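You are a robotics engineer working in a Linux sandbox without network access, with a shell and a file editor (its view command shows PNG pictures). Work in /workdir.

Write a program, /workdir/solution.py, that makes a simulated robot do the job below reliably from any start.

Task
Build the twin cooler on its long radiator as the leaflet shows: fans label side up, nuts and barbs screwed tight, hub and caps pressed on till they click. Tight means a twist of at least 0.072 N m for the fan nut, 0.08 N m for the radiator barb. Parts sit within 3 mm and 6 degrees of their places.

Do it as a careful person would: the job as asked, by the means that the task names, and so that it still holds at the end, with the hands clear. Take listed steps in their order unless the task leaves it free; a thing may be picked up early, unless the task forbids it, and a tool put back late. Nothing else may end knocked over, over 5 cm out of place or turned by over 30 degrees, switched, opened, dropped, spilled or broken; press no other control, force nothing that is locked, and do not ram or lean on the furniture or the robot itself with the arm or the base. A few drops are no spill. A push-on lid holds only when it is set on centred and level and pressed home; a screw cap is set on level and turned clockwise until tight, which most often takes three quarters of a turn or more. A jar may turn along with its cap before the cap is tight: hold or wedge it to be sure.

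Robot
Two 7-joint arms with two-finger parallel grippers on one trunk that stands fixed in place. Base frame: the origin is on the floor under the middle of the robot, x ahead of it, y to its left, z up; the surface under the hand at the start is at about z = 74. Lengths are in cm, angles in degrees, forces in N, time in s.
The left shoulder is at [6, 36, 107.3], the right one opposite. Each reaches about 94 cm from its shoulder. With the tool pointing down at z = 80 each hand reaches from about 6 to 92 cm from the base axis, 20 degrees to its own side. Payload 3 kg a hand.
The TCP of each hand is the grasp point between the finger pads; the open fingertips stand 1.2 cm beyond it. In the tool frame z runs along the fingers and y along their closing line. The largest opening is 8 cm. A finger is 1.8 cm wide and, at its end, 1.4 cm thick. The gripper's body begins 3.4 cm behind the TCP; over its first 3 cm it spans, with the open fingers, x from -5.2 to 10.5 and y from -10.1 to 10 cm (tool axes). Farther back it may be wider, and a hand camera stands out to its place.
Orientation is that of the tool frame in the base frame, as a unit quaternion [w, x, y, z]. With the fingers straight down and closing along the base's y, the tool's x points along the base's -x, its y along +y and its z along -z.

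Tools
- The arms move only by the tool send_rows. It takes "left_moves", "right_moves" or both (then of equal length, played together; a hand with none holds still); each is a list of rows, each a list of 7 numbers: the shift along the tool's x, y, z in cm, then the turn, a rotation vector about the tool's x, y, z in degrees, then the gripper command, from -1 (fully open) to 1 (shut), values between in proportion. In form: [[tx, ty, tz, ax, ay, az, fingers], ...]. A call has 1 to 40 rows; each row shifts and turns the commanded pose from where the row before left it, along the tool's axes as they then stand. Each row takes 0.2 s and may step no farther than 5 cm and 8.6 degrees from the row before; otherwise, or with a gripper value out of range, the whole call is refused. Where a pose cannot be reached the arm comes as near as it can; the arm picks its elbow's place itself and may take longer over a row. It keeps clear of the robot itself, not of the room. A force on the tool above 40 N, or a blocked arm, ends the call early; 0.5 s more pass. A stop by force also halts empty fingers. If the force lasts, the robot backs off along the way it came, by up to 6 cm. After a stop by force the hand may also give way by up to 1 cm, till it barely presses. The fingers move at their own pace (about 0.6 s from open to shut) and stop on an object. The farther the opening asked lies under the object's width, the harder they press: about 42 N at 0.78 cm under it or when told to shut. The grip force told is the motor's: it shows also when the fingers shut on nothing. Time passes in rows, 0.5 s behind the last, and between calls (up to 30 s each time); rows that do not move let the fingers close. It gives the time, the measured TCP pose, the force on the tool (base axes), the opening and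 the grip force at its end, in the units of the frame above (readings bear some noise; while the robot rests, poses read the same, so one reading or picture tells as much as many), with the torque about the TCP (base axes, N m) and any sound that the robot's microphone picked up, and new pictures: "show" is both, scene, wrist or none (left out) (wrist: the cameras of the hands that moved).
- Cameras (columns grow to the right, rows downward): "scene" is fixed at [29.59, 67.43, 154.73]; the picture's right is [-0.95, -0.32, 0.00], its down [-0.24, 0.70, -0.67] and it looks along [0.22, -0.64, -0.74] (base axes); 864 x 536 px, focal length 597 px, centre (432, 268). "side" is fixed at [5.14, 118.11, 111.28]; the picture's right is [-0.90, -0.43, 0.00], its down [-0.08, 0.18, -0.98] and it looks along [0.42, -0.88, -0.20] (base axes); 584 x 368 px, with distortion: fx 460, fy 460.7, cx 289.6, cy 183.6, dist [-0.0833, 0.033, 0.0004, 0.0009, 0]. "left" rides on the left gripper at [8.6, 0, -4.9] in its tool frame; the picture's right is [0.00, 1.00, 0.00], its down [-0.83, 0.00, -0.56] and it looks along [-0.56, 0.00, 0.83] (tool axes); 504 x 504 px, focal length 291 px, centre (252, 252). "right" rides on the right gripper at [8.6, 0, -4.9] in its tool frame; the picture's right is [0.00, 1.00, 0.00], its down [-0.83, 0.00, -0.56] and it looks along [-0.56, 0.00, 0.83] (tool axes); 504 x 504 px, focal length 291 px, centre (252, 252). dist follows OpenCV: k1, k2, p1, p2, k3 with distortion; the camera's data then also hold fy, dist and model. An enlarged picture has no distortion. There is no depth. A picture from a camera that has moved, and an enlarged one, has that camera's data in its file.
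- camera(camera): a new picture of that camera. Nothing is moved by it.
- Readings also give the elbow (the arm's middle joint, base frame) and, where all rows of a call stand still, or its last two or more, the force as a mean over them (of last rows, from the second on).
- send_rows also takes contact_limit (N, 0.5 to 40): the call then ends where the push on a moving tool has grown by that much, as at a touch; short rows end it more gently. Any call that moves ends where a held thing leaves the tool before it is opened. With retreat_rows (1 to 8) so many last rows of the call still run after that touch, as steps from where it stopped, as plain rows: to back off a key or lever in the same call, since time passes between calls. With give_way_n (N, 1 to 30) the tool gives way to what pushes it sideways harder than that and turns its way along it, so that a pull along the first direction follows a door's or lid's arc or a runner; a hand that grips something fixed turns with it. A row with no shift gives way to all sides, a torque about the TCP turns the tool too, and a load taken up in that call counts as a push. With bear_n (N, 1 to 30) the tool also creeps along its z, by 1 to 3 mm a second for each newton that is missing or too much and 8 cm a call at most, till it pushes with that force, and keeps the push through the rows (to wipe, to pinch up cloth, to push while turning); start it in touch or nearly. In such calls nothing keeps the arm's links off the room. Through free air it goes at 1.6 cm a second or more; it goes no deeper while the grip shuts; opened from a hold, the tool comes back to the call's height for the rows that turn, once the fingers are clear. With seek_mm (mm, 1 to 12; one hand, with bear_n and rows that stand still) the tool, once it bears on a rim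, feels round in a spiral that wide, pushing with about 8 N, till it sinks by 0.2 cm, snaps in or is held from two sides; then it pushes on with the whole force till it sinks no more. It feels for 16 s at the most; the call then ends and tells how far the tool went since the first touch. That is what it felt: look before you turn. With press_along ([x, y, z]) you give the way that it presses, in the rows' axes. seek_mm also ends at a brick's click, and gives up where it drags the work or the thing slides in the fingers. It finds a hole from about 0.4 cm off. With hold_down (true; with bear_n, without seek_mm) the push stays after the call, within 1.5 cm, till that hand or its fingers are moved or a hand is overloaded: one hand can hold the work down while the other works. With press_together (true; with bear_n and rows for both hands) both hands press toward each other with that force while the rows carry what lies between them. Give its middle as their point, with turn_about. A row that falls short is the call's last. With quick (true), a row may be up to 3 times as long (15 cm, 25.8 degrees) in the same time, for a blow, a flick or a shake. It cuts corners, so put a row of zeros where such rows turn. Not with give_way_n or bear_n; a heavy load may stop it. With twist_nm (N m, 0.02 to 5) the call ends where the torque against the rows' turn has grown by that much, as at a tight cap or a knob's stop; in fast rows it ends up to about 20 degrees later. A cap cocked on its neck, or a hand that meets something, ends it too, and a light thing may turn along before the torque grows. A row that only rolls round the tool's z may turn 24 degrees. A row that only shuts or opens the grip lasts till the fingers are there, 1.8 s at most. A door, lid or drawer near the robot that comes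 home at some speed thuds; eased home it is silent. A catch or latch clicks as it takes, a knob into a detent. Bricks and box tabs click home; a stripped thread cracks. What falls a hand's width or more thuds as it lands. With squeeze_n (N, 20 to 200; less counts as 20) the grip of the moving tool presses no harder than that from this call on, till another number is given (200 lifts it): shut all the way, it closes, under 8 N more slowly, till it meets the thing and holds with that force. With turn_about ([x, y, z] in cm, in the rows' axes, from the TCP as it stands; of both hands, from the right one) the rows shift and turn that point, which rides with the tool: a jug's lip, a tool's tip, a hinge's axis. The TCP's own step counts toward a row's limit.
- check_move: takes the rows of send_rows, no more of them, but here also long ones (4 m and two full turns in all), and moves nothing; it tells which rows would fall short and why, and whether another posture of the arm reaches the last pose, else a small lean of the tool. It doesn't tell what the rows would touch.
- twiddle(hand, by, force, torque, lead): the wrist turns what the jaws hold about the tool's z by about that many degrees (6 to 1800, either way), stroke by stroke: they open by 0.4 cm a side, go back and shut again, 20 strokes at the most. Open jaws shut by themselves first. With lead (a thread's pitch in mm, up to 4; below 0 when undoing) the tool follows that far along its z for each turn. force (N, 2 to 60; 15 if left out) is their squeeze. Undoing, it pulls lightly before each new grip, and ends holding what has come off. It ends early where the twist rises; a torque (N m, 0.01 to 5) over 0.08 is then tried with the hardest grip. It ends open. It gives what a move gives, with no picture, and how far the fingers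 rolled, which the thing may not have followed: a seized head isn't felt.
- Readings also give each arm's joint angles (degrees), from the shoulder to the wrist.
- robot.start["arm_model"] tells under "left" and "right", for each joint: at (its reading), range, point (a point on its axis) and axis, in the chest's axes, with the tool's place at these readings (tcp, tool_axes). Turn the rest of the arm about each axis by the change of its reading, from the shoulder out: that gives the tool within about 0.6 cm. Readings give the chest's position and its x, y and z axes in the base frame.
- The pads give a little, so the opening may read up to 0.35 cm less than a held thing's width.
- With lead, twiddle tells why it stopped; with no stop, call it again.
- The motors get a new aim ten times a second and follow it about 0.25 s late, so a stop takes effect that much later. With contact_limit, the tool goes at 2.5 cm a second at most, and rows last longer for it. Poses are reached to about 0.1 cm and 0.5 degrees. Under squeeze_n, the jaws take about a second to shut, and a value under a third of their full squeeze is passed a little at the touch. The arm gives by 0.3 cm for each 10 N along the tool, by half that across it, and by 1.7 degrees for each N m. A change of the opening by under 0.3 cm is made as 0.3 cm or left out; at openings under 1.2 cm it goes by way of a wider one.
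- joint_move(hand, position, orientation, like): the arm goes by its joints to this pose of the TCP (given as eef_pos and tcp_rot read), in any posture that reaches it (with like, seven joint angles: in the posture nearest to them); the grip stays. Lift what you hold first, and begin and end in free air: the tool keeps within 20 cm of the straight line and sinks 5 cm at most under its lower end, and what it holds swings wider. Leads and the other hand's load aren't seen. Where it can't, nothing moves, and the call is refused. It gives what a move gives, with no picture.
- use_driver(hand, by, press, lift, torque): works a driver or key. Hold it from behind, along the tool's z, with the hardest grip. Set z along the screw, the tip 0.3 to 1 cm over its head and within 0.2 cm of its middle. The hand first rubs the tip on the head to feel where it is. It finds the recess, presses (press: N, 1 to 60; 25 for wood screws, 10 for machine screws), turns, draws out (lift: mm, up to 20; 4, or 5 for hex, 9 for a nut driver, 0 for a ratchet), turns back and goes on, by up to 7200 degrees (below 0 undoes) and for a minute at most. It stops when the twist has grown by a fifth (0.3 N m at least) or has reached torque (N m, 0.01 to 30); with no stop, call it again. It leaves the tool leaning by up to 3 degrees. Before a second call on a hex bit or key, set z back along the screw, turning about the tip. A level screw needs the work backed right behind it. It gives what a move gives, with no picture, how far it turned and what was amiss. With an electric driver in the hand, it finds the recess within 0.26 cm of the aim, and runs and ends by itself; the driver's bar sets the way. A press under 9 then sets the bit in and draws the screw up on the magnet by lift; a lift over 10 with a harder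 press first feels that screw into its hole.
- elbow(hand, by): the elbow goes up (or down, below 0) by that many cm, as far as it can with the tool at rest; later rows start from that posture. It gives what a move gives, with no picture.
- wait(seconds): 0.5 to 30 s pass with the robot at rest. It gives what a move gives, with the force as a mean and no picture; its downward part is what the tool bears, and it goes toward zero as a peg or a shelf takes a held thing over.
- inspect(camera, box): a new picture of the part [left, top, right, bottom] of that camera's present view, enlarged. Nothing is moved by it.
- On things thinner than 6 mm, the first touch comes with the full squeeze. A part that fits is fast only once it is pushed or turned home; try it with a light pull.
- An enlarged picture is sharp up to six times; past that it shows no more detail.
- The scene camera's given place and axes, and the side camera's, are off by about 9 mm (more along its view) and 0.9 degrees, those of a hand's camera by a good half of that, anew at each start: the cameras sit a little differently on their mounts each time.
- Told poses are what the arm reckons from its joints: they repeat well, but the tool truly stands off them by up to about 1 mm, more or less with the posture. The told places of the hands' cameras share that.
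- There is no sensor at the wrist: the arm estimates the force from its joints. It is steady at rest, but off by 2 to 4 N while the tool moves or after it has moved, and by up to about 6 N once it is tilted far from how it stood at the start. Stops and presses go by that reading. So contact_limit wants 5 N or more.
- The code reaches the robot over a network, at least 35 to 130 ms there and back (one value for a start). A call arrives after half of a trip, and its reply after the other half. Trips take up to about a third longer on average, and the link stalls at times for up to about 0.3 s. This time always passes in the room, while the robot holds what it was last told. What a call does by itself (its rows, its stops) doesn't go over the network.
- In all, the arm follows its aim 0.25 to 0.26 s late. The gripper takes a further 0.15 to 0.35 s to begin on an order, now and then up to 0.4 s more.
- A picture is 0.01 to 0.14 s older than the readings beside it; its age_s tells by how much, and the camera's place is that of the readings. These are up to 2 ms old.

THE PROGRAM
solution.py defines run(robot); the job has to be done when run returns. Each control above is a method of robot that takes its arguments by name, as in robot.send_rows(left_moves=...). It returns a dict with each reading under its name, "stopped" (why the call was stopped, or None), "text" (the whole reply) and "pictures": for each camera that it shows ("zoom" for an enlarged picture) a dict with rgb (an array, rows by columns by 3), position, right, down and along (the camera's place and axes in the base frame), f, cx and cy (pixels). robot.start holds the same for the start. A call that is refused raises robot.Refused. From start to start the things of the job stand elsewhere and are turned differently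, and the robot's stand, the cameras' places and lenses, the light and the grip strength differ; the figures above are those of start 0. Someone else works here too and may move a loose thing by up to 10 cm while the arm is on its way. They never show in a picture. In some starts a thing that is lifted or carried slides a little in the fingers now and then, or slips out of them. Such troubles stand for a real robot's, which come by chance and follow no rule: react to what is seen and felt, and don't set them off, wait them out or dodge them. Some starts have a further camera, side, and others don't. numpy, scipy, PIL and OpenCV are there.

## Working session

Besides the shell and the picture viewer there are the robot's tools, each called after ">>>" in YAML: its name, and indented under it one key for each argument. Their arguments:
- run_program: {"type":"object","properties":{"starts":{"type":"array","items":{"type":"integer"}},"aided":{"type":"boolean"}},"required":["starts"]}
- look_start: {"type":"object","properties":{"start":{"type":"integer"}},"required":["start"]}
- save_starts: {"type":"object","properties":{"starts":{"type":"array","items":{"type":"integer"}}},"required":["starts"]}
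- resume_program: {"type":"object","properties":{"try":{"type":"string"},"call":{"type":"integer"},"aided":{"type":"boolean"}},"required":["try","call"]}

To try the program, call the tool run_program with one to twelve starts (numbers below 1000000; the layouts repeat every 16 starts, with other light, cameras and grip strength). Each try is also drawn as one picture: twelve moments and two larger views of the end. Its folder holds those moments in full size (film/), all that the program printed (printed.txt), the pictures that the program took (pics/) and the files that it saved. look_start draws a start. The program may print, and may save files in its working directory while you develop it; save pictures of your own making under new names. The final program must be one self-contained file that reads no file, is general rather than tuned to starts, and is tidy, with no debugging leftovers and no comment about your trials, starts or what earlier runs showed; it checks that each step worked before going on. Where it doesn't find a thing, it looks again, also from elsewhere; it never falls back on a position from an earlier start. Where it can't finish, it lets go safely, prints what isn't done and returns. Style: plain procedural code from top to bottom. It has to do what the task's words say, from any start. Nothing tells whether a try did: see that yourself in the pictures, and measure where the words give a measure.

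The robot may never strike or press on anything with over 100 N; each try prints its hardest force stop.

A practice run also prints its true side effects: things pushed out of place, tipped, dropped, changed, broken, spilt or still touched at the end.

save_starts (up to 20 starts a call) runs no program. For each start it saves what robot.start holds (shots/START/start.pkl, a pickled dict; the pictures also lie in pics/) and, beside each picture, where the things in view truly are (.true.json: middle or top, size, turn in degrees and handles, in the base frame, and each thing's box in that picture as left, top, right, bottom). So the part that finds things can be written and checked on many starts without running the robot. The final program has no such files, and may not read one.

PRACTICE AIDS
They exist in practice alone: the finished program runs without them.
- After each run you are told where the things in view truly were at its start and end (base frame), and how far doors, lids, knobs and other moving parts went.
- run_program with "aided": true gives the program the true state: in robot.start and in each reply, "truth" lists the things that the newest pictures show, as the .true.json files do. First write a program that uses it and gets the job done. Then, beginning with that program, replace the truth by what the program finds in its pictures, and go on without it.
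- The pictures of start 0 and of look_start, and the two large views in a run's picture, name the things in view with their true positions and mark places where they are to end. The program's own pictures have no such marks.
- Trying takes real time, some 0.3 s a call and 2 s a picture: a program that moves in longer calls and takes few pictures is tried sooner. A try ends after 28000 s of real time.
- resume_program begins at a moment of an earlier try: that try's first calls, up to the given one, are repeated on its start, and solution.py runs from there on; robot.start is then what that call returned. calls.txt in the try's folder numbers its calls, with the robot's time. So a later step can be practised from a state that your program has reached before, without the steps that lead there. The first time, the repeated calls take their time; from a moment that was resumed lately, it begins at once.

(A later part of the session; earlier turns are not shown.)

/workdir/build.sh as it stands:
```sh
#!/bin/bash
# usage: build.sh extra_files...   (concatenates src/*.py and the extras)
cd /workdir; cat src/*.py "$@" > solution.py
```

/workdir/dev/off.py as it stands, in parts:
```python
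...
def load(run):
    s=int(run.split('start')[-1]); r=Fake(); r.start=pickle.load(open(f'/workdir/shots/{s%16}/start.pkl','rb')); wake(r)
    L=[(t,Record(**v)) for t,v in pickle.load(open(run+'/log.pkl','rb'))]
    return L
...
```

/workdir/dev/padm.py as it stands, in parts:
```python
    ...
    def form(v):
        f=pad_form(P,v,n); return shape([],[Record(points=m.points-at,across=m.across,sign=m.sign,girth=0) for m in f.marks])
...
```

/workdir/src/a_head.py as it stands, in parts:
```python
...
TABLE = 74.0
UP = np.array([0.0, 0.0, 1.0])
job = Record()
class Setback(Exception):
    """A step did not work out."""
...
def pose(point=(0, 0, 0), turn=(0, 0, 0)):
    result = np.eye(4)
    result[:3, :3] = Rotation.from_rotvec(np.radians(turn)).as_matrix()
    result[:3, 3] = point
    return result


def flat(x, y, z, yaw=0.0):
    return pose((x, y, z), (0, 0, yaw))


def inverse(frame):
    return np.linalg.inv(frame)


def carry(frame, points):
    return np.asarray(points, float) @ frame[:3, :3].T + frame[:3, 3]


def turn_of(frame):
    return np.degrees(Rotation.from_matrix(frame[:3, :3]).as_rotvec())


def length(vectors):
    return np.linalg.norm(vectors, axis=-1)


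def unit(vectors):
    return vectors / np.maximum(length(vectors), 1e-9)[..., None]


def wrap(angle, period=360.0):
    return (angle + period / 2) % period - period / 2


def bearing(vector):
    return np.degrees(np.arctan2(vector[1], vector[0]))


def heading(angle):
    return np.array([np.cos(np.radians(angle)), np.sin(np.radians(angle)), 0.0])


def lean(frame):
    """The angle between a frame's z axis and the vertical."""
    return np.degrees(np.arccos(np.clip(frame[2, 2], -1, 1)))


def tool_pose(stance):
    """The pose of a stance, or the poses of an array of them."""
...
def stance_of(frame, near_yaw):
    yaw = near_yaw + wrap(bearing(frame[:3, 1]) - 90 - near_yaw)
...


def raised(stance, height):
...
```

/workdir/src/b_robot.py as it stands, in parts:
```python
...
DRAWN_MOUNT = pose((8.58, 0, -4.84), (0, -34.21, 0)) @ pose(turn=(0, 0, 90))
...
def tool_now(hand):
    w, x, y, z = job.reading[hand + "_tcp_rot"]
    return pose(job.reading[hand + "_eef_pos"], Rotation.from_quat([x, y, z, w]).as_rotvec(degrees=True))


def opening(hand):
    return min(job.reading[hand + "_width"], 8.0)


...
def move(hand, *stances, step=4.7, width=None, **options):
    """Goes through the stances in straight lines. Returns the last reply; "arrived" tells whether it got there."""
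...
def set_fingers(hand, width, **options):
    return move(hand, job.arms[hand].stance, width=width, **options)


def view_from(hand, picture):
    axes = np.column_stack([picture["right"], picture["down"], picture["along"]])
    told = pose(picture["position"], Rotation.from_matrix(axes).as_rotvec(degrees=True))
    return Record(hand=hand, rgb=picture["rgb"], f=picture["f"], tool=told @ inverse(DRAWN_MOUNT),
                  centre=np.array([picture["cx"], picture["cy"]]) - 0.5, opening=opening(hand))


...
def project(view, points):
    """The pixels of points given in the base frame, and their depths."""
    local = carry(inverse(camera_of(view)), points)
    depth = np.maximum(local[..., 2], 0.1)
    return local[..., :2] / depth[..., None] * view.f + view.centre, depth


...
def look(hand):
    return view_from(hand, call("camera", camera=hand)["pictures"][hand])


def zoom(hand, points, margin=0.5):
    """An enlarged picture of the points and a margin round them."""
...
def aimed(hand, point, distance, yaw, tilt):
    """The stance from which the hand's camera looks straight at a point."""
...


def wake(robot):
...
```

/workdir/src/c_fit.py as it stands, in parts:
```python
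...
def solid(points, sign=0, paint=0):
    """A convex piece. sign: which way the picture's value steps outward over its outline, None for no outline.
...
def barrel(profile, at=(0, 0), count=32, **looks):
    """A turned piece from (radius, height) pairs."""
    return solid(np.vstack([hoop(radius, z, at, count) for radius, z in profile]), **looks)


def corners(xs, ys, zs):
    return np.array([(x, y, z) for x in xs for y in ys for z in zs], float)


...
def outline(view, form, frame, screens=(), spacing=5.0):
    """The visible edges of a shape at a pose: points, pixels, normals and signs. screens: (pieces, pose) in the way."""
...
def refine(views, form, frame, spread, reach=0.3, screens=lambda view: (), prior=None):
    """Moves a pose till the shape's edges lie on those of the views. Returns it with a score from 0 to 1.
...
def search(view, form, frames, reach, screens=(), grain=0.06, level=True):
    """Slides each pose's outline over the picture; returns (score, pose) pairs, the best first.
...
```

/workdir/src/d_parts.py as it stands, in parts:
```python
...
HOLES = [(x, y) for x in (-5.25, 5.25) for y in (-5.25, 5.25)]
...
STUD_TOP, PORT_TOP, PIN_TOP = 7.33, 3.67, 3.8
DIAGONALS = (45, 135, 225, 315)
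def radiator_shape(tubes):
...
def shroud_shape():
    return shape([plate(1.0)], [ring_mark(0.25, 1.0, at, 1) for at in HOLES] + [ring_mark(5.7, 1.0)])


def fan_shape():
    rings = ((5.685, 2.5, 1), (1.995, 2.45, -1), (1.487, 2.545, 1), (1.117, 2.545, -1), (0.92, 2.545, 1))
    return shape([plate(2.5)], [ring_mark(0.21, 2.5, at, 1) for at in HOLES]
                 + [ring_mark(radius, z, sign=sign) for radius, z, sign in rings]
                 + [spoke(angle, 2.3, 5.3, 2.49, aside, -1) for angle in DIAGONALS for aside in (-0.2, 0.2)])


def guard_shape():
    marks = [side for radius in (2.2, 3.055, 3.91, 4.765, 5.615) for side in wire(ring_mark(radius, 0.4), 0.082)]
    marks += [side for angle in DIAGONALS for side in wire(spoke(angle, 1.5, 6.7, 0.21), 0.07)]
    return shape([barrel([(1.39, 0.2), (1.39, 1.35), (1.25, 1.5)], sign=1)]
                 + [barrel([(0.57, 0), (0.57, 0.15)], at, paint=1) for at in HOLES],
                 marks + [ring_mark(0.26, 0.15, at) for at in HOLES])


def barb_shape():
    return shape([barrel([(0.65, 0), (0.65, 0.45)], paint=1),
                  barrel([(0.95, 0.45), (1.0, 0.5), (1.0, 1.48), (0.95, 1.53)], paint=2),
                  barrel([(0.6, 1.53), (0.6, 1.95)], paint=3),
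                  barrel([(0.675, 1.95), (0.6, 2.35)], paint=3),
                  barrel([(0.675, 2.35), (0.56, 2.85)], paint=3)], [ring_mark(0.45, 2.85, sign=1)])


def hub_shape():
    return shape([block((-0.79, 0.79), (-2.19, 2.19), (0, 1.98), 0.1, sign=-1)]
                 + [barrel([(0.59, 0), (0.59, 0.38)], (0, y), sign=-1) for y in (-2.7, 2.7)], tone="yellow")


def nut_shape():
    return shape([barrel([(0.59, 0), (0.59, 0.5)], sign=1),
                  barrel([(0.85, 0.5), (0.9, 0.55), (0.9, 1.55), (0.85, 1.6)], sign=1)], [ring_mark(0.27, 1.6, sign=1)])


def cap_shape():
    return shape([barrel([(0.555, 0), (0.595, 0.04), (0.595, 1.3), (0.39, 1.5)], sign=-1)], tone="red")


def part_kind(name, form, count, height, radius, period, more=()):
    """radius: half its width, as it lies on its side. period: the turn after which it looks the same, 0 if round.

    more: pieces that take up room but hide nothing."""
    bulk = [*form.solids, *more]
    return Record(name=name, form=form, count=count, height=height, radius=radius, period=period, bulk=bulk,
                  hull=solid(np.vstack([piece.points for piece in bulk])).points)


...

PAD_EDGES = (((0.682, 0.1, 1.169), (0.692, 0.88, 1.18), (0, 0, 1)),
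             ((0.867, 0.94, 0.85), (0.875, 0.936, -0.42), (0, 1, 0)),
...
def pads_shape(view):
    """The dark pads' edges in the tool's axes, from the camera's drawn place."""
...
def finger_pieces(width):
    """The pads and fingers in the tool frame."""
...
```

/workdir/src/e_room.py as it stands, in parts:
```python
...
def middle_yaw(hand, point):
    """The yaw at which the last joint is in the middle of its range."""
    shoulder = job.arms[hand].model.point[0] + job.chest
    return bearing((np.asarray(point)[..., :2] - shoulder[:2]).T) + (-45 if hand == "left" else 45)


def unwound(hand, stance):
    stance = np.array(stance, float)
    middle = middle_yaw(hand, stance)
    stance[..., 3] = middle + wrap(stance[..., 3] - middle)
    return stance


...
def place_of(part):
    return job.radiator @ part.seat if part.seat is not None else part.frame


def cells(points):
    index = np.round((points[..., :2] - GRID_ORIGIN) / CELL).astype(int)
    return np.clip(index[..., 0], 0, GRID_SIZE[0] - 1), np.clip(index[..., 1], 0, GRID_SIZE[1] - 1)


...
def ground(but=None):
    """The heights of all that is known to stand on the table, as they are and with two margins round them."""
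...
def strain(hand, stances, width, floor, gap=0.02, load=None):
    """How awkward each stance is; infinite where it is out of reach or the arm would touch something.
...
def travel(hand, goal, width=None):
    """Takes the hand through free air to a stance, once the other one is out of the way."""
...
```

```bash
cd /workdir; cat > src/g_look.py <<'E'
# ---------------------------------------------------------------- measuring from near by

def calibrate(hand):
    """Finds how the hand's camera sits, from the finger pads in its pictures."""
    views = []
    for width, spans in ((8, ((-5, -4), (4, 5))), (1.6, ((-1.6, 1.6),))):
        set_fingers(hand, width)
        views += [] if views else [look(hand)]
        views += [zoom(hand, carry(tool_now(hand), corners((-0.9, 0.9), ys, (-0.6, 1.2))), 1.0) for ys in spans]
    for view in views:
        view.tool = np.eye(4)
    job.arms[hand].mount, at, fits = DRAWN_MOUNT, DRAWN_MOUNT[:3, 3], []
    starts = [pose(at * share) for share in np.arange(0.86, 1.15, 0.02)]
    for _, frame in search(views[0], pads_shape(views[0]), starts, 2.2, grain=0.05, level=False)[:5]:
        for some, reach in ((views[:1], 0.2), (views, 0.15)):
            frame, score = refine(some, pads_shape, frame, [0.5] * 3 + [0.4] * 3, reach, prior=pose(at))
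        fits.append((score, frame))
    score, frame = best_of(fits)
    job.arms[hand].mount = pose(at) @ inverse(frame) @ DRAWN_MOUNT
    return score > 0.7


def best_of(fits):
    return max(fits, key=lambda fit: fit[0], default=(0.0, None))


def fingers_in(view):
    return [(finger_pieces(view.opening), view.tool)]


def things_in(view, but=None):
    """All that may hide something in a view."""
    screens = fingers_in(view) + ([] if but is RADIATOR else [(RADIATOR.form.solids[:5], job.radiator)])
    for part in job.parts:
        frame = view.tool @ part.grip if part is view.held else place_of(part)
        if part is not but and frame is not None and length(frame[:3, 3] - view.tool[:3, 3]) < 40:
            screens.append((part.kind.cover, frame))
    return screens


def resting(kind, x, y):
    """The ways in which a part can lie with its middle over a point of the table."""
    upright = [flat(x, y, TABLE, yaw) for yaw in np.arange(0, kind.period or 1, 3 if kind.period == 90 else 10)]
    if kind.period == 90:
        return upright
    over = [frame @ pose((0, 0, kind.height), (0, 180, 0)) for frame in upright]
    return upright + over + [flat(x, y, TABLE + kind.radius, yaw) @ pose(turn=(0, 90, 0)) @ pose((0, 0, -kind.height / 2))
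                             for yaw in range(0, 360, 10)]


def middle_of(kind, frame):
    return carry(frame, (0, 0, kind.height / 2))


def cheapest(stances, costs):
    return stances[np.argmin(costs)] if np.isfinite(costs).any() else None


def viewpoint(hand, point, distance, avoid=None):
    """A stance from which the camera has a free view of a point, and its cost. avoid: a camera place to keep off."""
    floor, middle = ground(), middle_yaw(hand, point)
    ways = np.array([(distance * far, middle + yaw, tilt) for far in (1, 1.3, 1.7) for yaw in range(-150, 151, 30)
                     for tilt in (34, 20, 5, -10)])
    stances = np.array([aimed(hand, point, *way) for way in ways])
    eyes = (tool_pose(stances) @ job.arms[hand].mount)[:, :3, 3]
    sight = point + np.linspace(2.5, ways[:, 0], 30)[..., None] * unit(eyes - point)
    costs = strain(hand, stances, 8, floor, 1.5) + 3 * (sight[..., 2] < floor.bare[cells(sight)]).any(0)
    costs += 2 * (ways[:, 0] / distance - 1) + (34 - ways[:, 2]) / 40 + np.abs(ways[:, 1] - job.arms[hand].stance[3]) / 300
    if avoid is not None:
        costs += 4 * np.maximum(0, 1 - length(unit(eyes - point) - unit(avoid - point)) / 0.5)
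    return cheapest(stances, costs), costs.min()


def zoom_on(hand, part, margin=1.5):
    return zoom(hand, carry(place_of(part), part.kind.hull), margin)


def fit_loose(views, part, frame, reach=0.15, slack=1.0):
    spread = [0.3, 0.3, 0.3 * slack, 0.2 + 8 * slack, 0.2 + 8 * slack, 5]
    spread[3:5] = [min(spread[3], 1.0)] * 2 if part.kind.period == 90 and slack < 1 else spread[3:5]
    return refine(views, part.kind.form, frame, spread, reach, lambda view: things_in(view, part))


def study(hand, part):
    """Looks at a loose part from above. Returns the view, or None if the part is not there."""
    kind, middle = part.kind, middle_of(part.kind, part.frame)
    stance, _ = viewpoint(hand, middle, 21 if kind.period == 90 else 16)
    if stance is None:
        raise Setback(f"the {kind.name} cannot be looked at")
    travel(hand, stance, 8)
    view = zoom_on(hand, part, 2.5)
    guesses = search(view, kind.form, resting(kind, *middle[:2]) + [part.frame], 2.0, things_in(view, part), 0.05)
    score, frame = best_of(fit_loose([view], part, frame, slack=0.1)[::-1] for _, frame in guesses[:6])
    trace("study", kind.name, score, guesses[0][0], view=view, form=kind.form, frame=frame)
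    if score < kind.least:
        return None
    part.frame = frame
    return view


def close_views(hand, part):
    """Enlarged pictures of a held part."""
    frame = tool_now(hand) @ part.grip
    if part.kind.period != 90:
        return [zoom(hand, carry(frame, part.kind.hull), 0.5)]
    views = [look(hand)]
    for at in HOLES:
        point = carry(frame, (*at, part.kind.face))
        if (np.abs(project(views[0], point)[0] - views[0].centre) < views[0].centre + 10).all():
            views.append(zoom(hand, [point], 1.6))
    return views


def feel_grip(hand, spread=0.04):
    """Measures how the held part sits in the fingers. Returns how far it has slid."""
    part = job.arms[hand].held
    views = close_views(hand, part)
    before = views[0].tool @ part.grip
    tilt = 0.5 if part.kind.period == 90 else 2
    frame, score = refine(views, part.kind.form, before, [spread] * 3 + [tilt] * 3, 0.2, fingers_in)
    part.grip = inverse(views[0].tool) @ frame
    slid = length(carry(frame, part.kind.hull) - carry(before, part.kind.hull)).max()
    trace("grip", part.kind.name, score, six(inverse(before) @ frame), lean(frame), view=views[0], form=part.kind.form, frame=frame)
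    return slid


def measure_radiator(hand, spots):
    """Refits the radiator from where the hand stands, with enlarged pictures round some spots on it."""
    views = [look(hand)] + [zoom(hand, [carry(job.radiator, spot)], 2.2) for spot in spots]
    frame, score = refine(views, TUBED_RADIATOR, job.radiator, [0.1, 0.1, 0.03, 0.05, 0.05, 0.3], 0.15,
                          lambda view: things_in(view, RADIATOR))
    trace("radiator", score, six(inverse(job.radiator) @ frame), view=views[-1], form=TUBED_RADIATOR, frame=frame, but=RADIATOR)
    job.radiator = frame
    return score


E
cat > src/h_handle.py <<'E'
# ---------------------------------------------------------------- taking and setting down

PAD_OUTLINE = np.array([(x * side, 0, z) for x, z in ((0.9, -0.5), (0.9, 1.0), (0.72, 1.2)) for side in (-1, 1)])
STEEP_TILTS = (47, -31)


def grip_choice(stance, width, cost, use):
    """use: "fit" if the part can be fitted from this grip, "turn" if stood up, "shift" if only moved."""
    return Record(stance=np.array(stance, float), width=width, cost=cost, use=use)


def pinch(point, yaw, tilt, lowest, roll=0.0):
    """The stance that has the pads' middle over a point and their lowest corner at a height."""
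    frame = tool_pose((0, 0, 0, yaw, tilt, roll))
    x, y, _ = point - carry(frame, (0, 0, 0.4))
    return np.array([x, y, lowest - carry(frame, PAD_OUTLINE)[:, 2].min(), yaw, tilt, roll])


def standing_grips(kind, frame):
    """Grips on a part that stands upright."""
    yaw, choices = bearing(frame[:3, 0]), []
    if kind is SHROUD:
        spots = [(carry(frame, heading(side) * 5.83), yaw + side + flip, 2.2) for side in range(0, 360, 90) for flip in (90, 270)]
    else:
        turns = {"fan": range(0, 360, 90), "guard": DIAGONALS, "hub": (90, 270)}.get(kind.name, range(0, 360, 15))
        spots = [(frame[:3, 3], yaw + turn, kind.span + 1.0) for turn in turns]
    for point, turn, width in spots:
        for tilt in (0, 12, -12, 24, -24, 36):
            stance = pinch(point, turn, tilt, frame[2, 3] + kind.foot)
            choices.append(grip_choice(stance, width, abs(tilt) / 20, "shift" if tilt else "fit"))
    return choices


def lying_grips(kind, frame):
    """Grips on a small part that lies on its side or stands on its head."""
    axis, choices = frame[:3, 2], []
    floor = carry(frame, kind.hull)[:, 2].min() if lean(frame) > 150 else carry(frame, (0, 0, kind.waist))[2] - kind.radius
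    if kind is HUB:
        sides, span = [frame[:3, 1], -frame[:3, 1]], 4.4
    else:
        sides = [heading(bearing(axis) + turn) for turn in (range(0, 360, 30) if lean(frame) > 150 else (90, 270))]
        span = kind.span
    for side in sides:
        yaw, roll = bearing(side) - 90, np.degrees(np.arcsin(side[2]))
        for tilt in STEEP_TILTS + (41, -25):
            for gap in (0.1, 0.3):
                stance = pinch(middle_of(kind, frame), yaw, tilt, floor + gap, roll)
                tool = tool_pose(stance)
                if lean(frame) > 150 or tool[:3, 2] @ axis < -0.2:
                    rest = (carry(tool, PAD_OUTLINE) - frame[:3, 3]) @ axis
                    stance[:3] += (kind.heel - rest.min()) * axis * (lean(frame) < 150)
                    choices.append(grip_choice(stance, span + 1.2, gap + 0.5 * (tilt not in STEEP_TILTS), "turn"))
    for turn in (0, 90, 180, 270):
        across = span if turn % 180 == 0 else kind.height
        point = carry(frame, (0, 0, kind.waist if turn % 180 == 0 else kind.height / 2))
        for skew in (0, -10, 10, -20, 20):
            for tilt in (0, 15, -15, 30, -30, 45):
                for gap in (0.1, 0.3):
                    stance = pinch(point, bearing(sides[0]) - 90 + turn + skew, tilt, floor + gap + (0.4 if kind is HUB and turn % 180 else 0) * 0)
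                    cost = abs(tilt) / 30 + abs(skew) / 8 + gap + 0.7 * (turn % 180 > 0)
                    choices.append(grip_choice(stance, across + 1.2 + abs(skew) / 20, cost, "shift"))
    return choices


def grips(hand, kind, frame, floor, uses):
    """The grips of some uses that are in reach and clear, the best first."""
    choices = standing_grips(kind, frame) if lean(frame) < 25 else lying_grips(kind, frame)
    choices = [choice for choice in choices if choice.use in uses]
    for width in {choice.width for choice in choices}:
        some = [choice for choice in choices if choice.width == width]
        stances = unwound(hand, [choice.stance for choice in some])
        costs = strain(hand, stances, width, floor)
        for choice, stance, cost in zip(some, stances, costs):
            choice.stance, choice.cost = stance, choice.cost + cost
    return sorted((choice for choice in choices if np.isfinite(choice.cost)), key=lambda choice: choice.cost)


def take(hand, part, first_view, choice):
    """Grips a part that was just studied, and lifts it."""
    arm = job.arms[hand]
    travel(hand, raised(choice.stance, part.kind.height + 2.2), choice.width + 0.6)
    view = look(hand) if part.kind.period == 90 else zoom_on(hand, part)
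    frame, _ = fit_loose([first_view, view], part, part.frame, 0.3, 0.1 if part.kind.period == 90 else 1)
    score = refine([view], part.kind.form, frame, [0.03] * 3 + [0.3] * 3, 0.08, lambda view: things_in(view, part))[1]
    trace("hover", score, six(frame) - six(part.frame), lean(frame), view=view, form=part.kind.form, frame=frame)
    part.frame = frame
    again = grips(hand, part.kind, frame, ground(part), [choice.use])
    choice = min(again, key=lambda other: length((other.stance - choice.stance) * [1, 1, 1, 0.1, 0.1, 0]) + 0.2 * other.cost)
    move(hand, raised(choice.stance, part.kind.height), width=choice.width)
    reply = move(hand, choice.stance, contact_limit=7)
    trace("down", reply["stopped"], tool_now(hand)[:3, 3] - choice.stance[:3])
    reply = set_fingers(hand, 0)
    part.grip, part.frame, arm.held = inverse(look(hand).tool) @ frame, None, part
    trace("shut", opening(hand), reply[hand + "_gripper_force"], reply[hand + "_ft_force"])
    move(hand, raised(arm.stance, 3))
    feel_grip(hand, 0.1)


def let_go(hand, width):
    arm = job.arms[hand]
    part = arm.held
    part.frame, arm.held = tool_now(hand) @ part.grip, None
    set_fingers(hand, width)
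    move(hand, raised(arm.stance, part.kind.height + 2.5))


def lower_onto_table(hand, stance):
    """Sets the held part down under a stance."""
    part = job.arms[hand].held
    travel(hand, raised(stance, 2.5))
    feel_grip(hand, 0.1)
    stance = raised(stance, TABLE + 0.03 - carry(tool_pose(stance) @ part.grip, part.kind.hull)[:, 2].min())
    move(hand, raised(stance, 0.6))
    reply = move(hand, stance, contact_limit=5)
    trace("set", reply["stopped"], reply[hand + "_ft_force"], lean(tool_now(hand) @ part.grip))
    let_go(hand, opening(hand) + 1.2)


E
python3 - <<'E'
s=open('/workdir/src/d_parts.py').read()
a=s.index('def part_kind'); b=s.index('PAD_EDGES')
s=s[:a]+'''def part_kind(name, form, count, height, radius, period, more=(), cover=None, **measures):
    """radius: half its width, as it lies on its side. period: the turn after which it looks the same, 0 if round.

    more: pieces that take up room but hide nothing. cover: the pieces that hide things, if not its own.
    span: its width where it is gripped, and waist: the height of that place. foot: how far above its base the
    finger tips stay when it is fitted, and heel: when it is stood up. face: the height of its holes' upper rims.
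    least: the score from which a fit counts as a sighting."""
    bulk = [*form.solids, *more]
    return Record(name=name, form=form, count=count, height=height, radius=radius, period=period, bulk=bulk,
                  hull=solid(np.vstack([piece.points for piece in bulk])).points, cover=cover or form.solids, **measures)


def shroud_walls():
    """The shroud's ring as twelve convex pieces."""
    walls = []
    for first in range(0, 360, 30):
        rays = np.array([heading(first + turn) for turn in (0, 15, 30)])
        rim = np.vstack([5.65 * rays[::2], 6.0 * rays / np.abs(rays).max(1, keepdims=True)])
        walls.append(solid(np.vstack([rim, rim + UP])))
    return walls


RADIATOR = part_kind("radiator", radiator_shape(tubes=False), 1, 3.0, 6.0, 360)
TUBED_RADIATOR = radiator_shape(tubes=True)
BARB = part_kind("barb", barb_shape(), 2, 2.85, 1.0, 0, span=2.0, waist=1.0, foot=0.55, heel=0.35, least=0.25)
HUB = part_kind("hub", hub_shape(), 1, 2.0, 0.8, 180, span=1.6, waist=1.2, foot=0.5, heel=0.55, least=0.4)
SHROUD = part_kind("shroud", shroud_shape(), 2, 1.0, 6.0, 90, cover=shroud_walls(), span=0.25, foot=0.15, face=1.0,
                   least=0.4)
FAN = part_kind("fan", fan_shape(), 2, 2.5, 6.0, 90, span=4.0, foot=1.5, face=2.5, least=0.4)
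GUARD = part_kind("guard", guard_shape(), 2, 1.5, 6.0, 90, [barrel([(5.7, 0.3), (5.7, 0.49)])], span=2.8, foot=0.62,
                  face=0.15, least=0.3)
NUT = part_kind("nut", nut_shape(), 4, 1.6, 0.9, 0, span=1.8, waist=1.05, foot=0.6, heel=0.3, least=0.4)
CAP = part_kind("cap", cap_shape(), 4, 1.5, 0.6, 0, span=1.2, waist=0.7, foot=0.58, heel=0.25, least=0.4)

'''+s[b:]
open('/workdir/src/d_parts.py','w').write(s)
s=open('/workdir/src/b_robot.py').read()
s=s.replace('''- 0.5, opening=opening(hand))''','''- 0.5, opening=opening(hand),
                  held=job.arms[hand].held if hand in job.arms else None)''')
open('/workdir/src/b_robot.py','w').write(s)
E
cat > dev/x_common.py <<'E'
import pickle, time, os
np.set_printoptions(precision=3, suppress=True, linewidth=170)
NCALL=[0]
_call=call
def call(control,**a):
    NCALL[0]+=1
    return _call(control,**a)
KINDS_={k.name:k for k in (RADIATOR,BARB,HUB,SHROUD,FAN,GUARD,NUT,CAP)}
class _P(pickle.Pickler):
    def persistent_id(self,o): return next((n for n,k in KINDS_.items() if o is k),None)
class _U(pickle.Unpickler):
    def persistent_load(self,n): return KINDS_[n]
def save(name):
    with open(f'/workdir/dev/state_{name}.pkl','wb') as f: _P(f).dump((NCALL[0],{k:v for k,v in vars(job).items() if k!='robot'}))
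    trace('saved',name)
def restore(robot,name):
    NCALL[0],st=_U(open(f'/workdir/dev/state_{name}.pkl','rb')).load(); vars(job).update(st); job.robot=robot
def six(F): return np.r_[F[:3,3],turn_of(F)]
def trace(*a,view=None,form=None,frame=None,but=None):
    print(f'[{NCALL[0]}]',*[round(float(x),3) if isinstance(x,(float,np.floating)) else x for x in a],flush=True)
    if view is not None:
        im=(255*(view.rgb/255.)**0.7).astype(np.uint8)
        if frame is not None:
            for p in outline(view,form,frame,things_in(view,but) if but is not None else fingers_in(view),spacing=8).pixels: cv2.circle(im,tuple(np.round(p*16).astype(int).tolist()),13,(0,255,0),-1,cv2.LINE_AA,4)
        cv2.putText(im,f'{NCALL[0]} {a[0]}',(3,16),0,0.6,(255,0,255),2)
        cv2.imwrite(f'v{NCALL[0]:04d}_{a[0]}.jpg',im[...,::-1])
def report(r,hand,*a): trace(*a,r['stopped'],'tcp',tool_now(hand)[:3,3],'F',np.array(r[hand+'_ft_force']),'w',opening(hand),[l for l in r['text'].split('\n') if 'sound' in l.lower() or 'click' in l.lower()])
def from_truth(robot):
    N={'radiator barb':BARB,'fan hub':HUB,'fan shroud':SHROUD,'radiator fan':FAN,'finger guard':GUARD,'fan nut':NUT,'stud cap':CAP}
    job.parts=[]; job.fixtures=[]
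    for t in robot.start['truth']:
        if t['name'] in N: job.parts.append(Record(kind=N[t['name']],frame=flat(*t['centre'][:2],TABLE,t['yaw']),seat=None,grip=None))
        else: job.radiator=flat(*t['centre'][:2],TABLE,t['yaw'])@flat(-0.6,0,0)
def near_part(kind,x,y): return min((p for p in job.parts if p.kind is kind and p.frame is not None and p.seat is None),key=lambda p:length(p.frame[:2,3]-[x,y]))
def seat_stance(hand,seat):
    a=job.arms[hand]; return stance_of(job.radiator@seat@inverse(a.held.grip),a.stance[3])
def servo(hand,st,n=4,tol=0.025):
    cmd=np.array(st)
    for i in range(n):
        move(hand,cmd); e=stance_of(look(hand).tool,st[3])-st; trace('servo',e)
        if length(e[:2])<tol and abs(e[3])<0.2: break
        cmd=cmd-e
    return job.arms[hand].stance-st
E
cat > dev/x1.py <<'E'
def put_plate(hand,part,bay,z0,want):
    a=job.arms[hand]; kind=part.kind
    loc=min([flat(bay,0,z0,k) for k in (0,90,180,270)],key=lambda g:abs(wrap(seat_stance(hand,g)[3]-want)))
    up=STUD_TOP-z0+0.4
    travel(hand,unwound(hand,raised(seat_stance(hand,loc),up+1.0))); move(hand,raised(seat_stance(hand,loc),up))
    feel_grip(hand)
    if kind is not FAN: measure_radiator(hand,[(bay+x,y,6) for x,y in HOLES])
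    st=seat_stance(hand,loc); trace('seat stance',st); off=servo(hand,raised(st,up)); save('over_'+kind.name)
    for h in (up-1.0,up-2.5,-0.05):
        if h<-0.06: continue
        r=move(hand,raised(st+off,h),contact_limit=7); report(r,hand,'above seat',tool_now(hand)[2,3]-st[2])
        if r['stopped']: break
    trace('down',view=look(hand)); let_go(hand,kind.span+1.2); part.seat=loc; trace('after',view=look(hand),form=kind.form,frame=place_of(part))
def fetch(h,part,use='fit'):
    v=study(h,part); G=grips(h,part.kind,part.frame,ground(part),[use]); trace('grips',len(G),G[0].stance,G[0].cost); take(h,part,v,G[0])
def run(robot):
    wake(robot); from_truth(robot); h='left'; a=job.arms[h]
    job.fixtures=[([solid([(75,-30,74),(75,8,74),(92,-30,101),(92,8,101),(93,-30,74),(93,8,74)])],np.eye(4))]
    travel(h,np.array((45,25,105,0,30,0.))); trace(calibrate(h))
    travel(h,viewpoint(h,carry(job.radiator,(6,0,3)),24)[0],8); V=[look(h)]
    job.radiator,s=refine(V,RADIATOR.form,job.radiator,[.5,.5,.05,.1,.1,2],0.4,fingers_in)
    measure_radiator(h,[(6+x,y,6) for x,y in HOLES]); save('cal0')
    p=near_part(SHROUD,44,0); fetch(h,p); put_plate(h,p,6,3.0,-90); save('shroud0')
    travel(h,np.array([*carry(job.radiator,(6,0,14)),-5,0,0]),8); measure_radiator(h,[(6+x,y,6) for x,y in HOLES])
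    p=near_part(FAN,61,17); fetch(h,p); put_plate(h,p,6,4.0,0); save('fan0')
    p=near_part(GUARD,43,14); fetch(h,p); put_plate(h,p,6,6.5,-45); save('guard0')
E
./build.sh dev/x_common.py dev/x1.py
```

```text
(no output)
```

>>> run_program:
  starts: [0]
  aided: true

```text
start 0: the program ran to its end; ended at 91 s after 142 calls; force stops 0; side effects: none; picture: runs/009_start0/film.png
truly, at the start (base frame, cm): long radiator middle [65.5, -8.8, 77.7], turned 85.0 degrees; fan shroud middle [44.3, 0.3, 74.5], turned -93.0 degrees; radiator fan middle [60.9, 17.4, 75.2], turned -116.0 degrees; finger guard middle [42.8, 14.4, 74.7], turned -90.0 degrees; fan shroud middle [44.7, -13.7, 74.5], turned -91.0 degrees; radiator fan middle [60.3, -33.3, 75.2], turned -90.0 degrees; finger guard middle [45.0, -31.9, 74.7], turned -85.0 degrees; radiator barb middle [76.8, -45.9, 75.0], turned -64.0 degrees; radiator barb middle [40.3, -49.4, 75.0], turned 165.0 degrees; fan hub middle [76.3, 35.1, 74.8], turned 88.0 degrees; fan nut middle [37.5, 24.7, 74.8], turned -51.0 degrees; fan nut middle [36.0, 34.3, 74.8], turned -175.0 degrees; fan nut middle [53.4, 33.7, 74.8], turned 62.0 degrees; fan nut middle [35.0, 2.3, 74.8], turned 173.0 degrees; stud cap middle [41.5, -41.0, 74.6], turned 123.0 degrees; stud cap middle [47.0, -50.3, 74.6], turned -30.0 degrees
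truly, at the end (base frame, cm): long radiator middle [71.1, -15.9, 77.7], turned 77.0 degrees; fan shroud middle [72.4, -10.6, 77.5], turned -103.0 degrees; radiator fan middle [63.6, -4.3, 77.6], turned -14.0 degrees; finger guard middle [63.3, -1.4, 79.1], turned 15.0 degrees; fan shroud middle [44.7, -13.7, 74.5], turned -91.0 degrees; radiator fan middle [60.4, -35.3, 75.2], turned -102.0 degrees; finger guard middle [45.0, -31.9, 74.7], turned -85.0 degrees; radiator barb middle [76.8, -45.9, 75.0], turned -64.0 degrees; radiator barb middle [40.3, -49.4, 75.0], turned 165.0 degrees; fan hub middle [76.3, 35.1, 74.8], turned 88.0 degrees; fan nut middle [37.5, 24.7, 74.8], turned -51.0 degrees; fan nut middle [36.0, 34.3, 74.8], turned -175.0 degrees; fan nut middle [53.4, 33.7, 74.8], turned 62.0 degrees; fan nut middle [35.0, 2.3, 74.8], turned 173.0 degrees; stud cap middle [41.5, -41.0, 74.6], turned 123.0 degrees; stud cap middle [47.0, -50.3, 74.6], turned -30.0 degrees
.046  -0.056   0.275]
[47] servo [-0.011  0.029  0.044  0.113 -0.032  0.264]
[49] servo [ 0.023  0.     0.007 -0.351 -0.256 -0.265]
[51] servo [ 0.02  -0.002 -0.011  0.123  0.4   -0.023]
[51] saved over_shroud
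[52] above seat 3.741 None tcp [60.28 -2.72 82.06] F [ 0.5 -0.1  0. ] w 0.2 []
[53] above seat 2.201 None tcp [60.27 -2.71 80.52] F [-0.2  0.5  1.2] w 0.2 []
[54] above seat 0.001 None tcp [60.28 -2.77 78.32] F [0.6 0.1 2.5] w 0.2 []
[55] down
[58] after
[58] saved shroud0
[65] radiator 0.62 [-0.001  0.035  0.058  0.26   0.068  0.075]
[68] study fan 0.816 0.701
[68] grips 4 [  60.935   17.526   76.608 -116.295    0.       0.   ] 0.0
[71] hover 0.713 [-0.005  0.013 -0.027  0.032  0.142  0.031] 0.147
[73] down None [-0.01   0.011  0.079]
[75] shut 3.92 41.5 [-0.2, -0.2, 0.1]
[80] grip fan 0.556 [-0.019 -0.03   0.05  -0.085 -0.002 -0.052] 0.061
[87] grip fan 0.491 [ 0.039  0.001 -0.029  0.059 -0.649 -0.563] 0.894
[87] seat stance [66.018 -3.314 80.712 -4.426 -0.475  0.071]
[89] servo [-0.015  0.028  0.09  -0.04   0.261  0.09 ]
[91] servo [ 0.019 -0.093 -0.079 -0.055 -0.408 -0.196]
[93] servo [-0.008  0.017 -0.005 -0.045  0.295  0.083]
[93] saved over_fan
[94] above seat 2.868 None tcp [66.   -3.32 83.58] F [-0.1  0.6  0.6] w 3.92 []
[95] above seat 2.718 stopped in row 1 (left hand): the force on the tool changed by as much as was asked; the commanded pose now lies on the row's line, as far along as the tool got tcp [66.02 -3.23 83.43] F [ 0.1  1.4 -0.6] w 3.92 []
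[96] down
[99] after
[99] saved fan0
[102] study guard 0.514 0.43
[102] grips 4 [  42.81    14.529   75.801 -134.69     0.       0.   ] 0.692
[105] hover 0.474 [ 0.    -0.022  0.014  0.883 -0.036 -0.049] 0.78
[107] down None [-0.1   -0.027  0.225]
[109] shut 2.6 41.6 [-0.2, -0.9, 1.5]
[115] grip guard 0.44 [ 0.031  0.011 -0.07  -0.386 -0.366  0.079] 0.218
[123] grip guard 0.446 [-0.014 -0.019  0.021 -0.522 -0.443  0.09 ] 0.3
[128] radiator 0.085 [ 0.02   0.003  0.04  -0.084 -0.12  -0.146]
[128] seat stance [ 66.108  -3.363  82.552 -49.929   0.655  -0.28 ]
[130] servo [ 0.032  0.019 -0.037  0.251  0.256  0.263]
[132] servo [ 0.033 -0.075  0.069 -0.258  0.416 -0.218]
[134] servo [-0.047  0.024  0.014  0.206 -0.222  0.096]
[136] servo [-0.037  0.026  0.012  0.215 -0.212  0.089]
[136] saved over_guard
[137] above seat 0.338 None tcp [66.07 -3.34 82.89] F [0.5 2.1 2.6] w 2.6 []
[138] above seat 0.048 None tcp [66.04 -3.34 82.6 ] F [-0.9  1.1  3.8] w 2.6 []
[139] down
[142] after
[142] saved guard0
```

```bash
cd /workdir; ls; wc -l src/*.py dev/*.py; cat build.sh; cat src/a_head.py src/b_robot.py
```

```text
build.sh
dev
pics
runs
shots
solution.py
src
start0
   91 src/a_head.py
  132 src/b_robot.py
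  230 src/c_fit.py
  137 src/d_parts.py
  194 src/e_room.py
  136 src/g_look.py
  118 src/h_handle.py
   47 dev/base0.py
   46 dev/cal0.py
   25 dev/collect1.py
   37 dev/dims.py
   41 dev/meas0.py
   44 dev/off.py
   32 dev/padm.py
   25 dev/radm.py
   26 dev/x1.py
   43 dev/x_common.py
 1404 total
#!/bin/bash
# usage: build.sh extra_files...   (concatenates src/*.py and the extras)
cd /workdir; cat src/*.py "$@" > solution.py
"""Builds the twin cooler: barbs, hub, shrouds, fans, guards, nuts and caps, in the leaflet's order.

Lengths are in cm and angles in degrees. A pose is a 4 x 4 matrix. A stance is the tool's
(x, y, z, yaw, tilt, roll): yaw about the vertical, tilt about the closing line (camera side up if positive).
"""
from types import SimpleNamespace as Record

import cv2
import numpy as np
from scipy.spatial import ConvexHull
from scipy.spatial.transform import Rotation

HANDS = ("left", "right")
TABLE = 74.0
UP = np.array([0.0, 0.0, 1.0])

job = Record()


class Setback(Exception):
    """A step did not work out."""


# ---------------------------------------------------------------- poses

def pose(point=(0, 0, 0), turn=(0, 0, 0)):
    result = np.eye(4)
    result[:3, :3] = Rotation.from_rotvec(np.radians(turn)).as_matrix()
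    result[:3, 3] = point
    return result


def flat(x, y, z, yaw=0.0):
    return pose((x, y, z), (0, 0, yaw))


def inverse(frame):
    return np.linalg.inv(frame)


def carry(frame, points):
    return np.asarray(points, float) @ frame[:3, :3].T + frame[:3, 3]


def turn_of(frame):
    return np.degrees(Rotation.from_matrix(frame[:3, :3]).as_rotvec())


def length(vectors):
    return np.linalg.norm(vectors, axis=-1)


def unit(vectors):
    return vectors / np.maximum(length(vectors), 1e-9)[..., None]


def wrap(angle, period=360.0):
    return (angle + period / 2) % period - period / 2


def bearing(vector):
    return np.degrees(np.arctan2(vector[1], vector[0]))


def heading(angle):
    return np.array([np.cos(np.radians(angle)), np.sin(np.radians(angle)), 0.0])


def lean(frame):
    """The angle between a frame's z axis and the vertical."""
    return np.degrees(np.arccos(np.clip(frame[2, 2], -1, 1)))


def tool_pose(stance):
    """The pose of a stance, or the poses of an array of them."""
    stance = np.asarray(stance, float)
    result = np.tile(np.eye(4), (*stance.shape[:-1], 1, 1))
    result[..., :3, :3] = Rotation.from_euler("ZXY", stance[..., [3, 5, 4]] + [0, 0, 180], degrees=True).as_matrix()
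    result[..., :3, 3] = stance[..., :3]
    return result


def stance_of(frame, near_yaw):
    yaw = near_yaw + wrap(bearing(frame[:3, 1]) - 90 - near_yaw)
    return np.array([*frame[:3, 3], yaw, *np.degrees([np.arctan2(frame[2, 0], -frame[2, 2]), np.arcsin(frame[2, 1])])])


def raised(stance, height):
    return np.asarray(stance, float) + [0, 0, height, 0, 0, 0]


# ---------------------------------------------------------------- arms and cameras

DRAWN_MOUNT = pose((8.58, 0, -4.84), (0, -34.21, 0)) @ pose(turn=(0, 0, 90))


def call(control, **arguments):
    reply = getattr(job.robot, control)(**arguments)
    if "left_eef_pos" in reply:
        job.reading = reply
    return reply


def tool_now(hand):
    w, x, y, z = job.reading[hand + "_tcp_rot"]
    return pose(job.reading[hand + "_eef_pos"], Rotation.from_quat([x, y, z, w]).as_rotvec(degrees=True))


def opening(hand):
    return min(job.reading[hand + "_width"], 8.0)


def resync(hand, frame=None):
    """Takes the measured pose as the commanded one."""
    arm = job.arms[hand]
    arm.command = tool_now(hand) if frame is None else frame
    arm.stance = stance_of(arm.command, arm.stance[3])


def between(start, end, step=4.7, turn=8.0):
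    """Evenly spaced stances from start (left out) to end."""
    change = np.asarray(end, float) - start
    count = max(1, int(np.ceil(max(length(change[:3]) / step, length(change[3:]) / turn))))
    return [start + change * (i + 1) / count for i in range(count)]


def rows_through(frame, stances, fingers):
    rows = []
    for stance in stances:
        goal = tool_pose(stance)
        change = inverse(frame) @ goal
        rows.append([round(float(v), 4) for v in (*change[:3, 3], *turn_of(change), fingers)])
        frame = goal
    return rows


def move(hand, *stances, step=4.7, width=None, **options):
    """Goes through the stances in straight lines. Returns the last reply; "arrived" tells whether it got there."""
    arm = job.arms[hand]
    if width is not None:
        arm.fingers = 1 - width / 4
    way = []
    for stance in stances:
        way += between(way[-1] if way else arm.stance, stance, step)
    while way:
        part, way = way[:40], way[40:]
        reply = call("send_rows", **{hand + "_moves": rows_through(arm.command, part, arm.fingers)}, **options)
        arm.stance, arm.command = part[-1], tool_pose(part[-1])
        miss = inverse(arm.command) @ tool_now(hand)
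        reply["arrived"] = not reply["stopped"] and "short" not in reply["text"] \
            and length(miss[:3, 3]) < 1.2 and length(turn_of(miss)) < 4
        if not reply["arrived"]:
            resync(hand)
            break
    return reply


def set_fingers(hand, width, **options):
    return move(hand, job.arms[hand].stance, width=width, **options)


def view_from(hand, picture):
    axes = np.column_stack([picture["right"], picture["down"], picture["along"]])
    told = pose(picture["position"], Rotation.from_matrix(axes).as_rotvec(degrees=True))
    return Record(hand=hand, rgb=picture["rgb"], f=picture["f"], tool=told @ inverse(DRAWN_MOUNT),
                  centre=np.array([picture["cx"], picture["cy"]]) - 0.5, opening=opening(hand),
                  held=job.arms[hand].held if hand in job.arms else None)


def camera_of(view):
    return view.tool @ job.arms[view.hand].mount


def project(view, points):
    """The pixels of points given in the base frame, and their depths."""
    local = carry(inverse(camera_of(view)), points)
    depth = np.maximum(local[..., 2], 0.1)
    return local[..., :2] / depth[..., None] * view.f + view.centre, depth


def ray(view, pixel):
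    return camera_of(view)[:3, :3] @ [*((pixel - view.centre) / view.f), 1]


def on_level(view, pixel, height):
    eye, direction = camera_of(view)[:3, 3], ray(view, pixel)
    return eye + direction * (height - eye[2]) / direction[2]


def look(hand):
    return view_from(hand, call("camera", camera=hand)["pictures"][hand])


def zoom(hand, points, margin=0.5):
    """An enlarged picture of the points and a margin round them."""
    wide = job.arms[hand].lens
    wide.tool = tool_now(hand)
    pixels, depths = project(wide, points)
    size = wide.rgb.shape[0]
    low, high = np.clip(pixels.min(0), 0, size), np.clip(pixels.max(0), 0, size)
    half = int(np.clip(max(high - low) / 2 + margin * wide.f / depths.min(), size / 12, size / 2))
    u, v = np.clip((low + high) / 2, half, size - half).astype(int).tolist()
    box = [u - half, v - half, u + half, v + half]
    return view_from(hand, call("inspect", camera=hand, box=box)["pictures"]["zoom"])


def aimed(hand, point, distance, yaw, tilt):
    """The stance from which the hand's camera looks straight at a point."""
    spot = carry(tool_pose((0, 0, 0, yaw, tilt, 0)) @ job.arms[hand].mount, (0, 0, distance))
    return np.array([*(point - spot), yaw, tilt, 0])


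def wake(robot):
    job.robot, job.reading, job.arms = robot, robot.start, {}
    job.chest = np.array(robot.start["chest position"])
    for hand in HANDS:
        lens = view_from(hand, robot.start["pictures"][hand])
        model = Record(**{name: np.array(value) for name, value in robot.start["arm_model"][hand].items()})
        job.arms[hand] = Record(stance=np.zeros(6), fingers=-1.0, mount=DRAWN_MOUNT, lens=lens, model=model,
                                held=None, parked=False)
        resync(hand, lens.tool)
```

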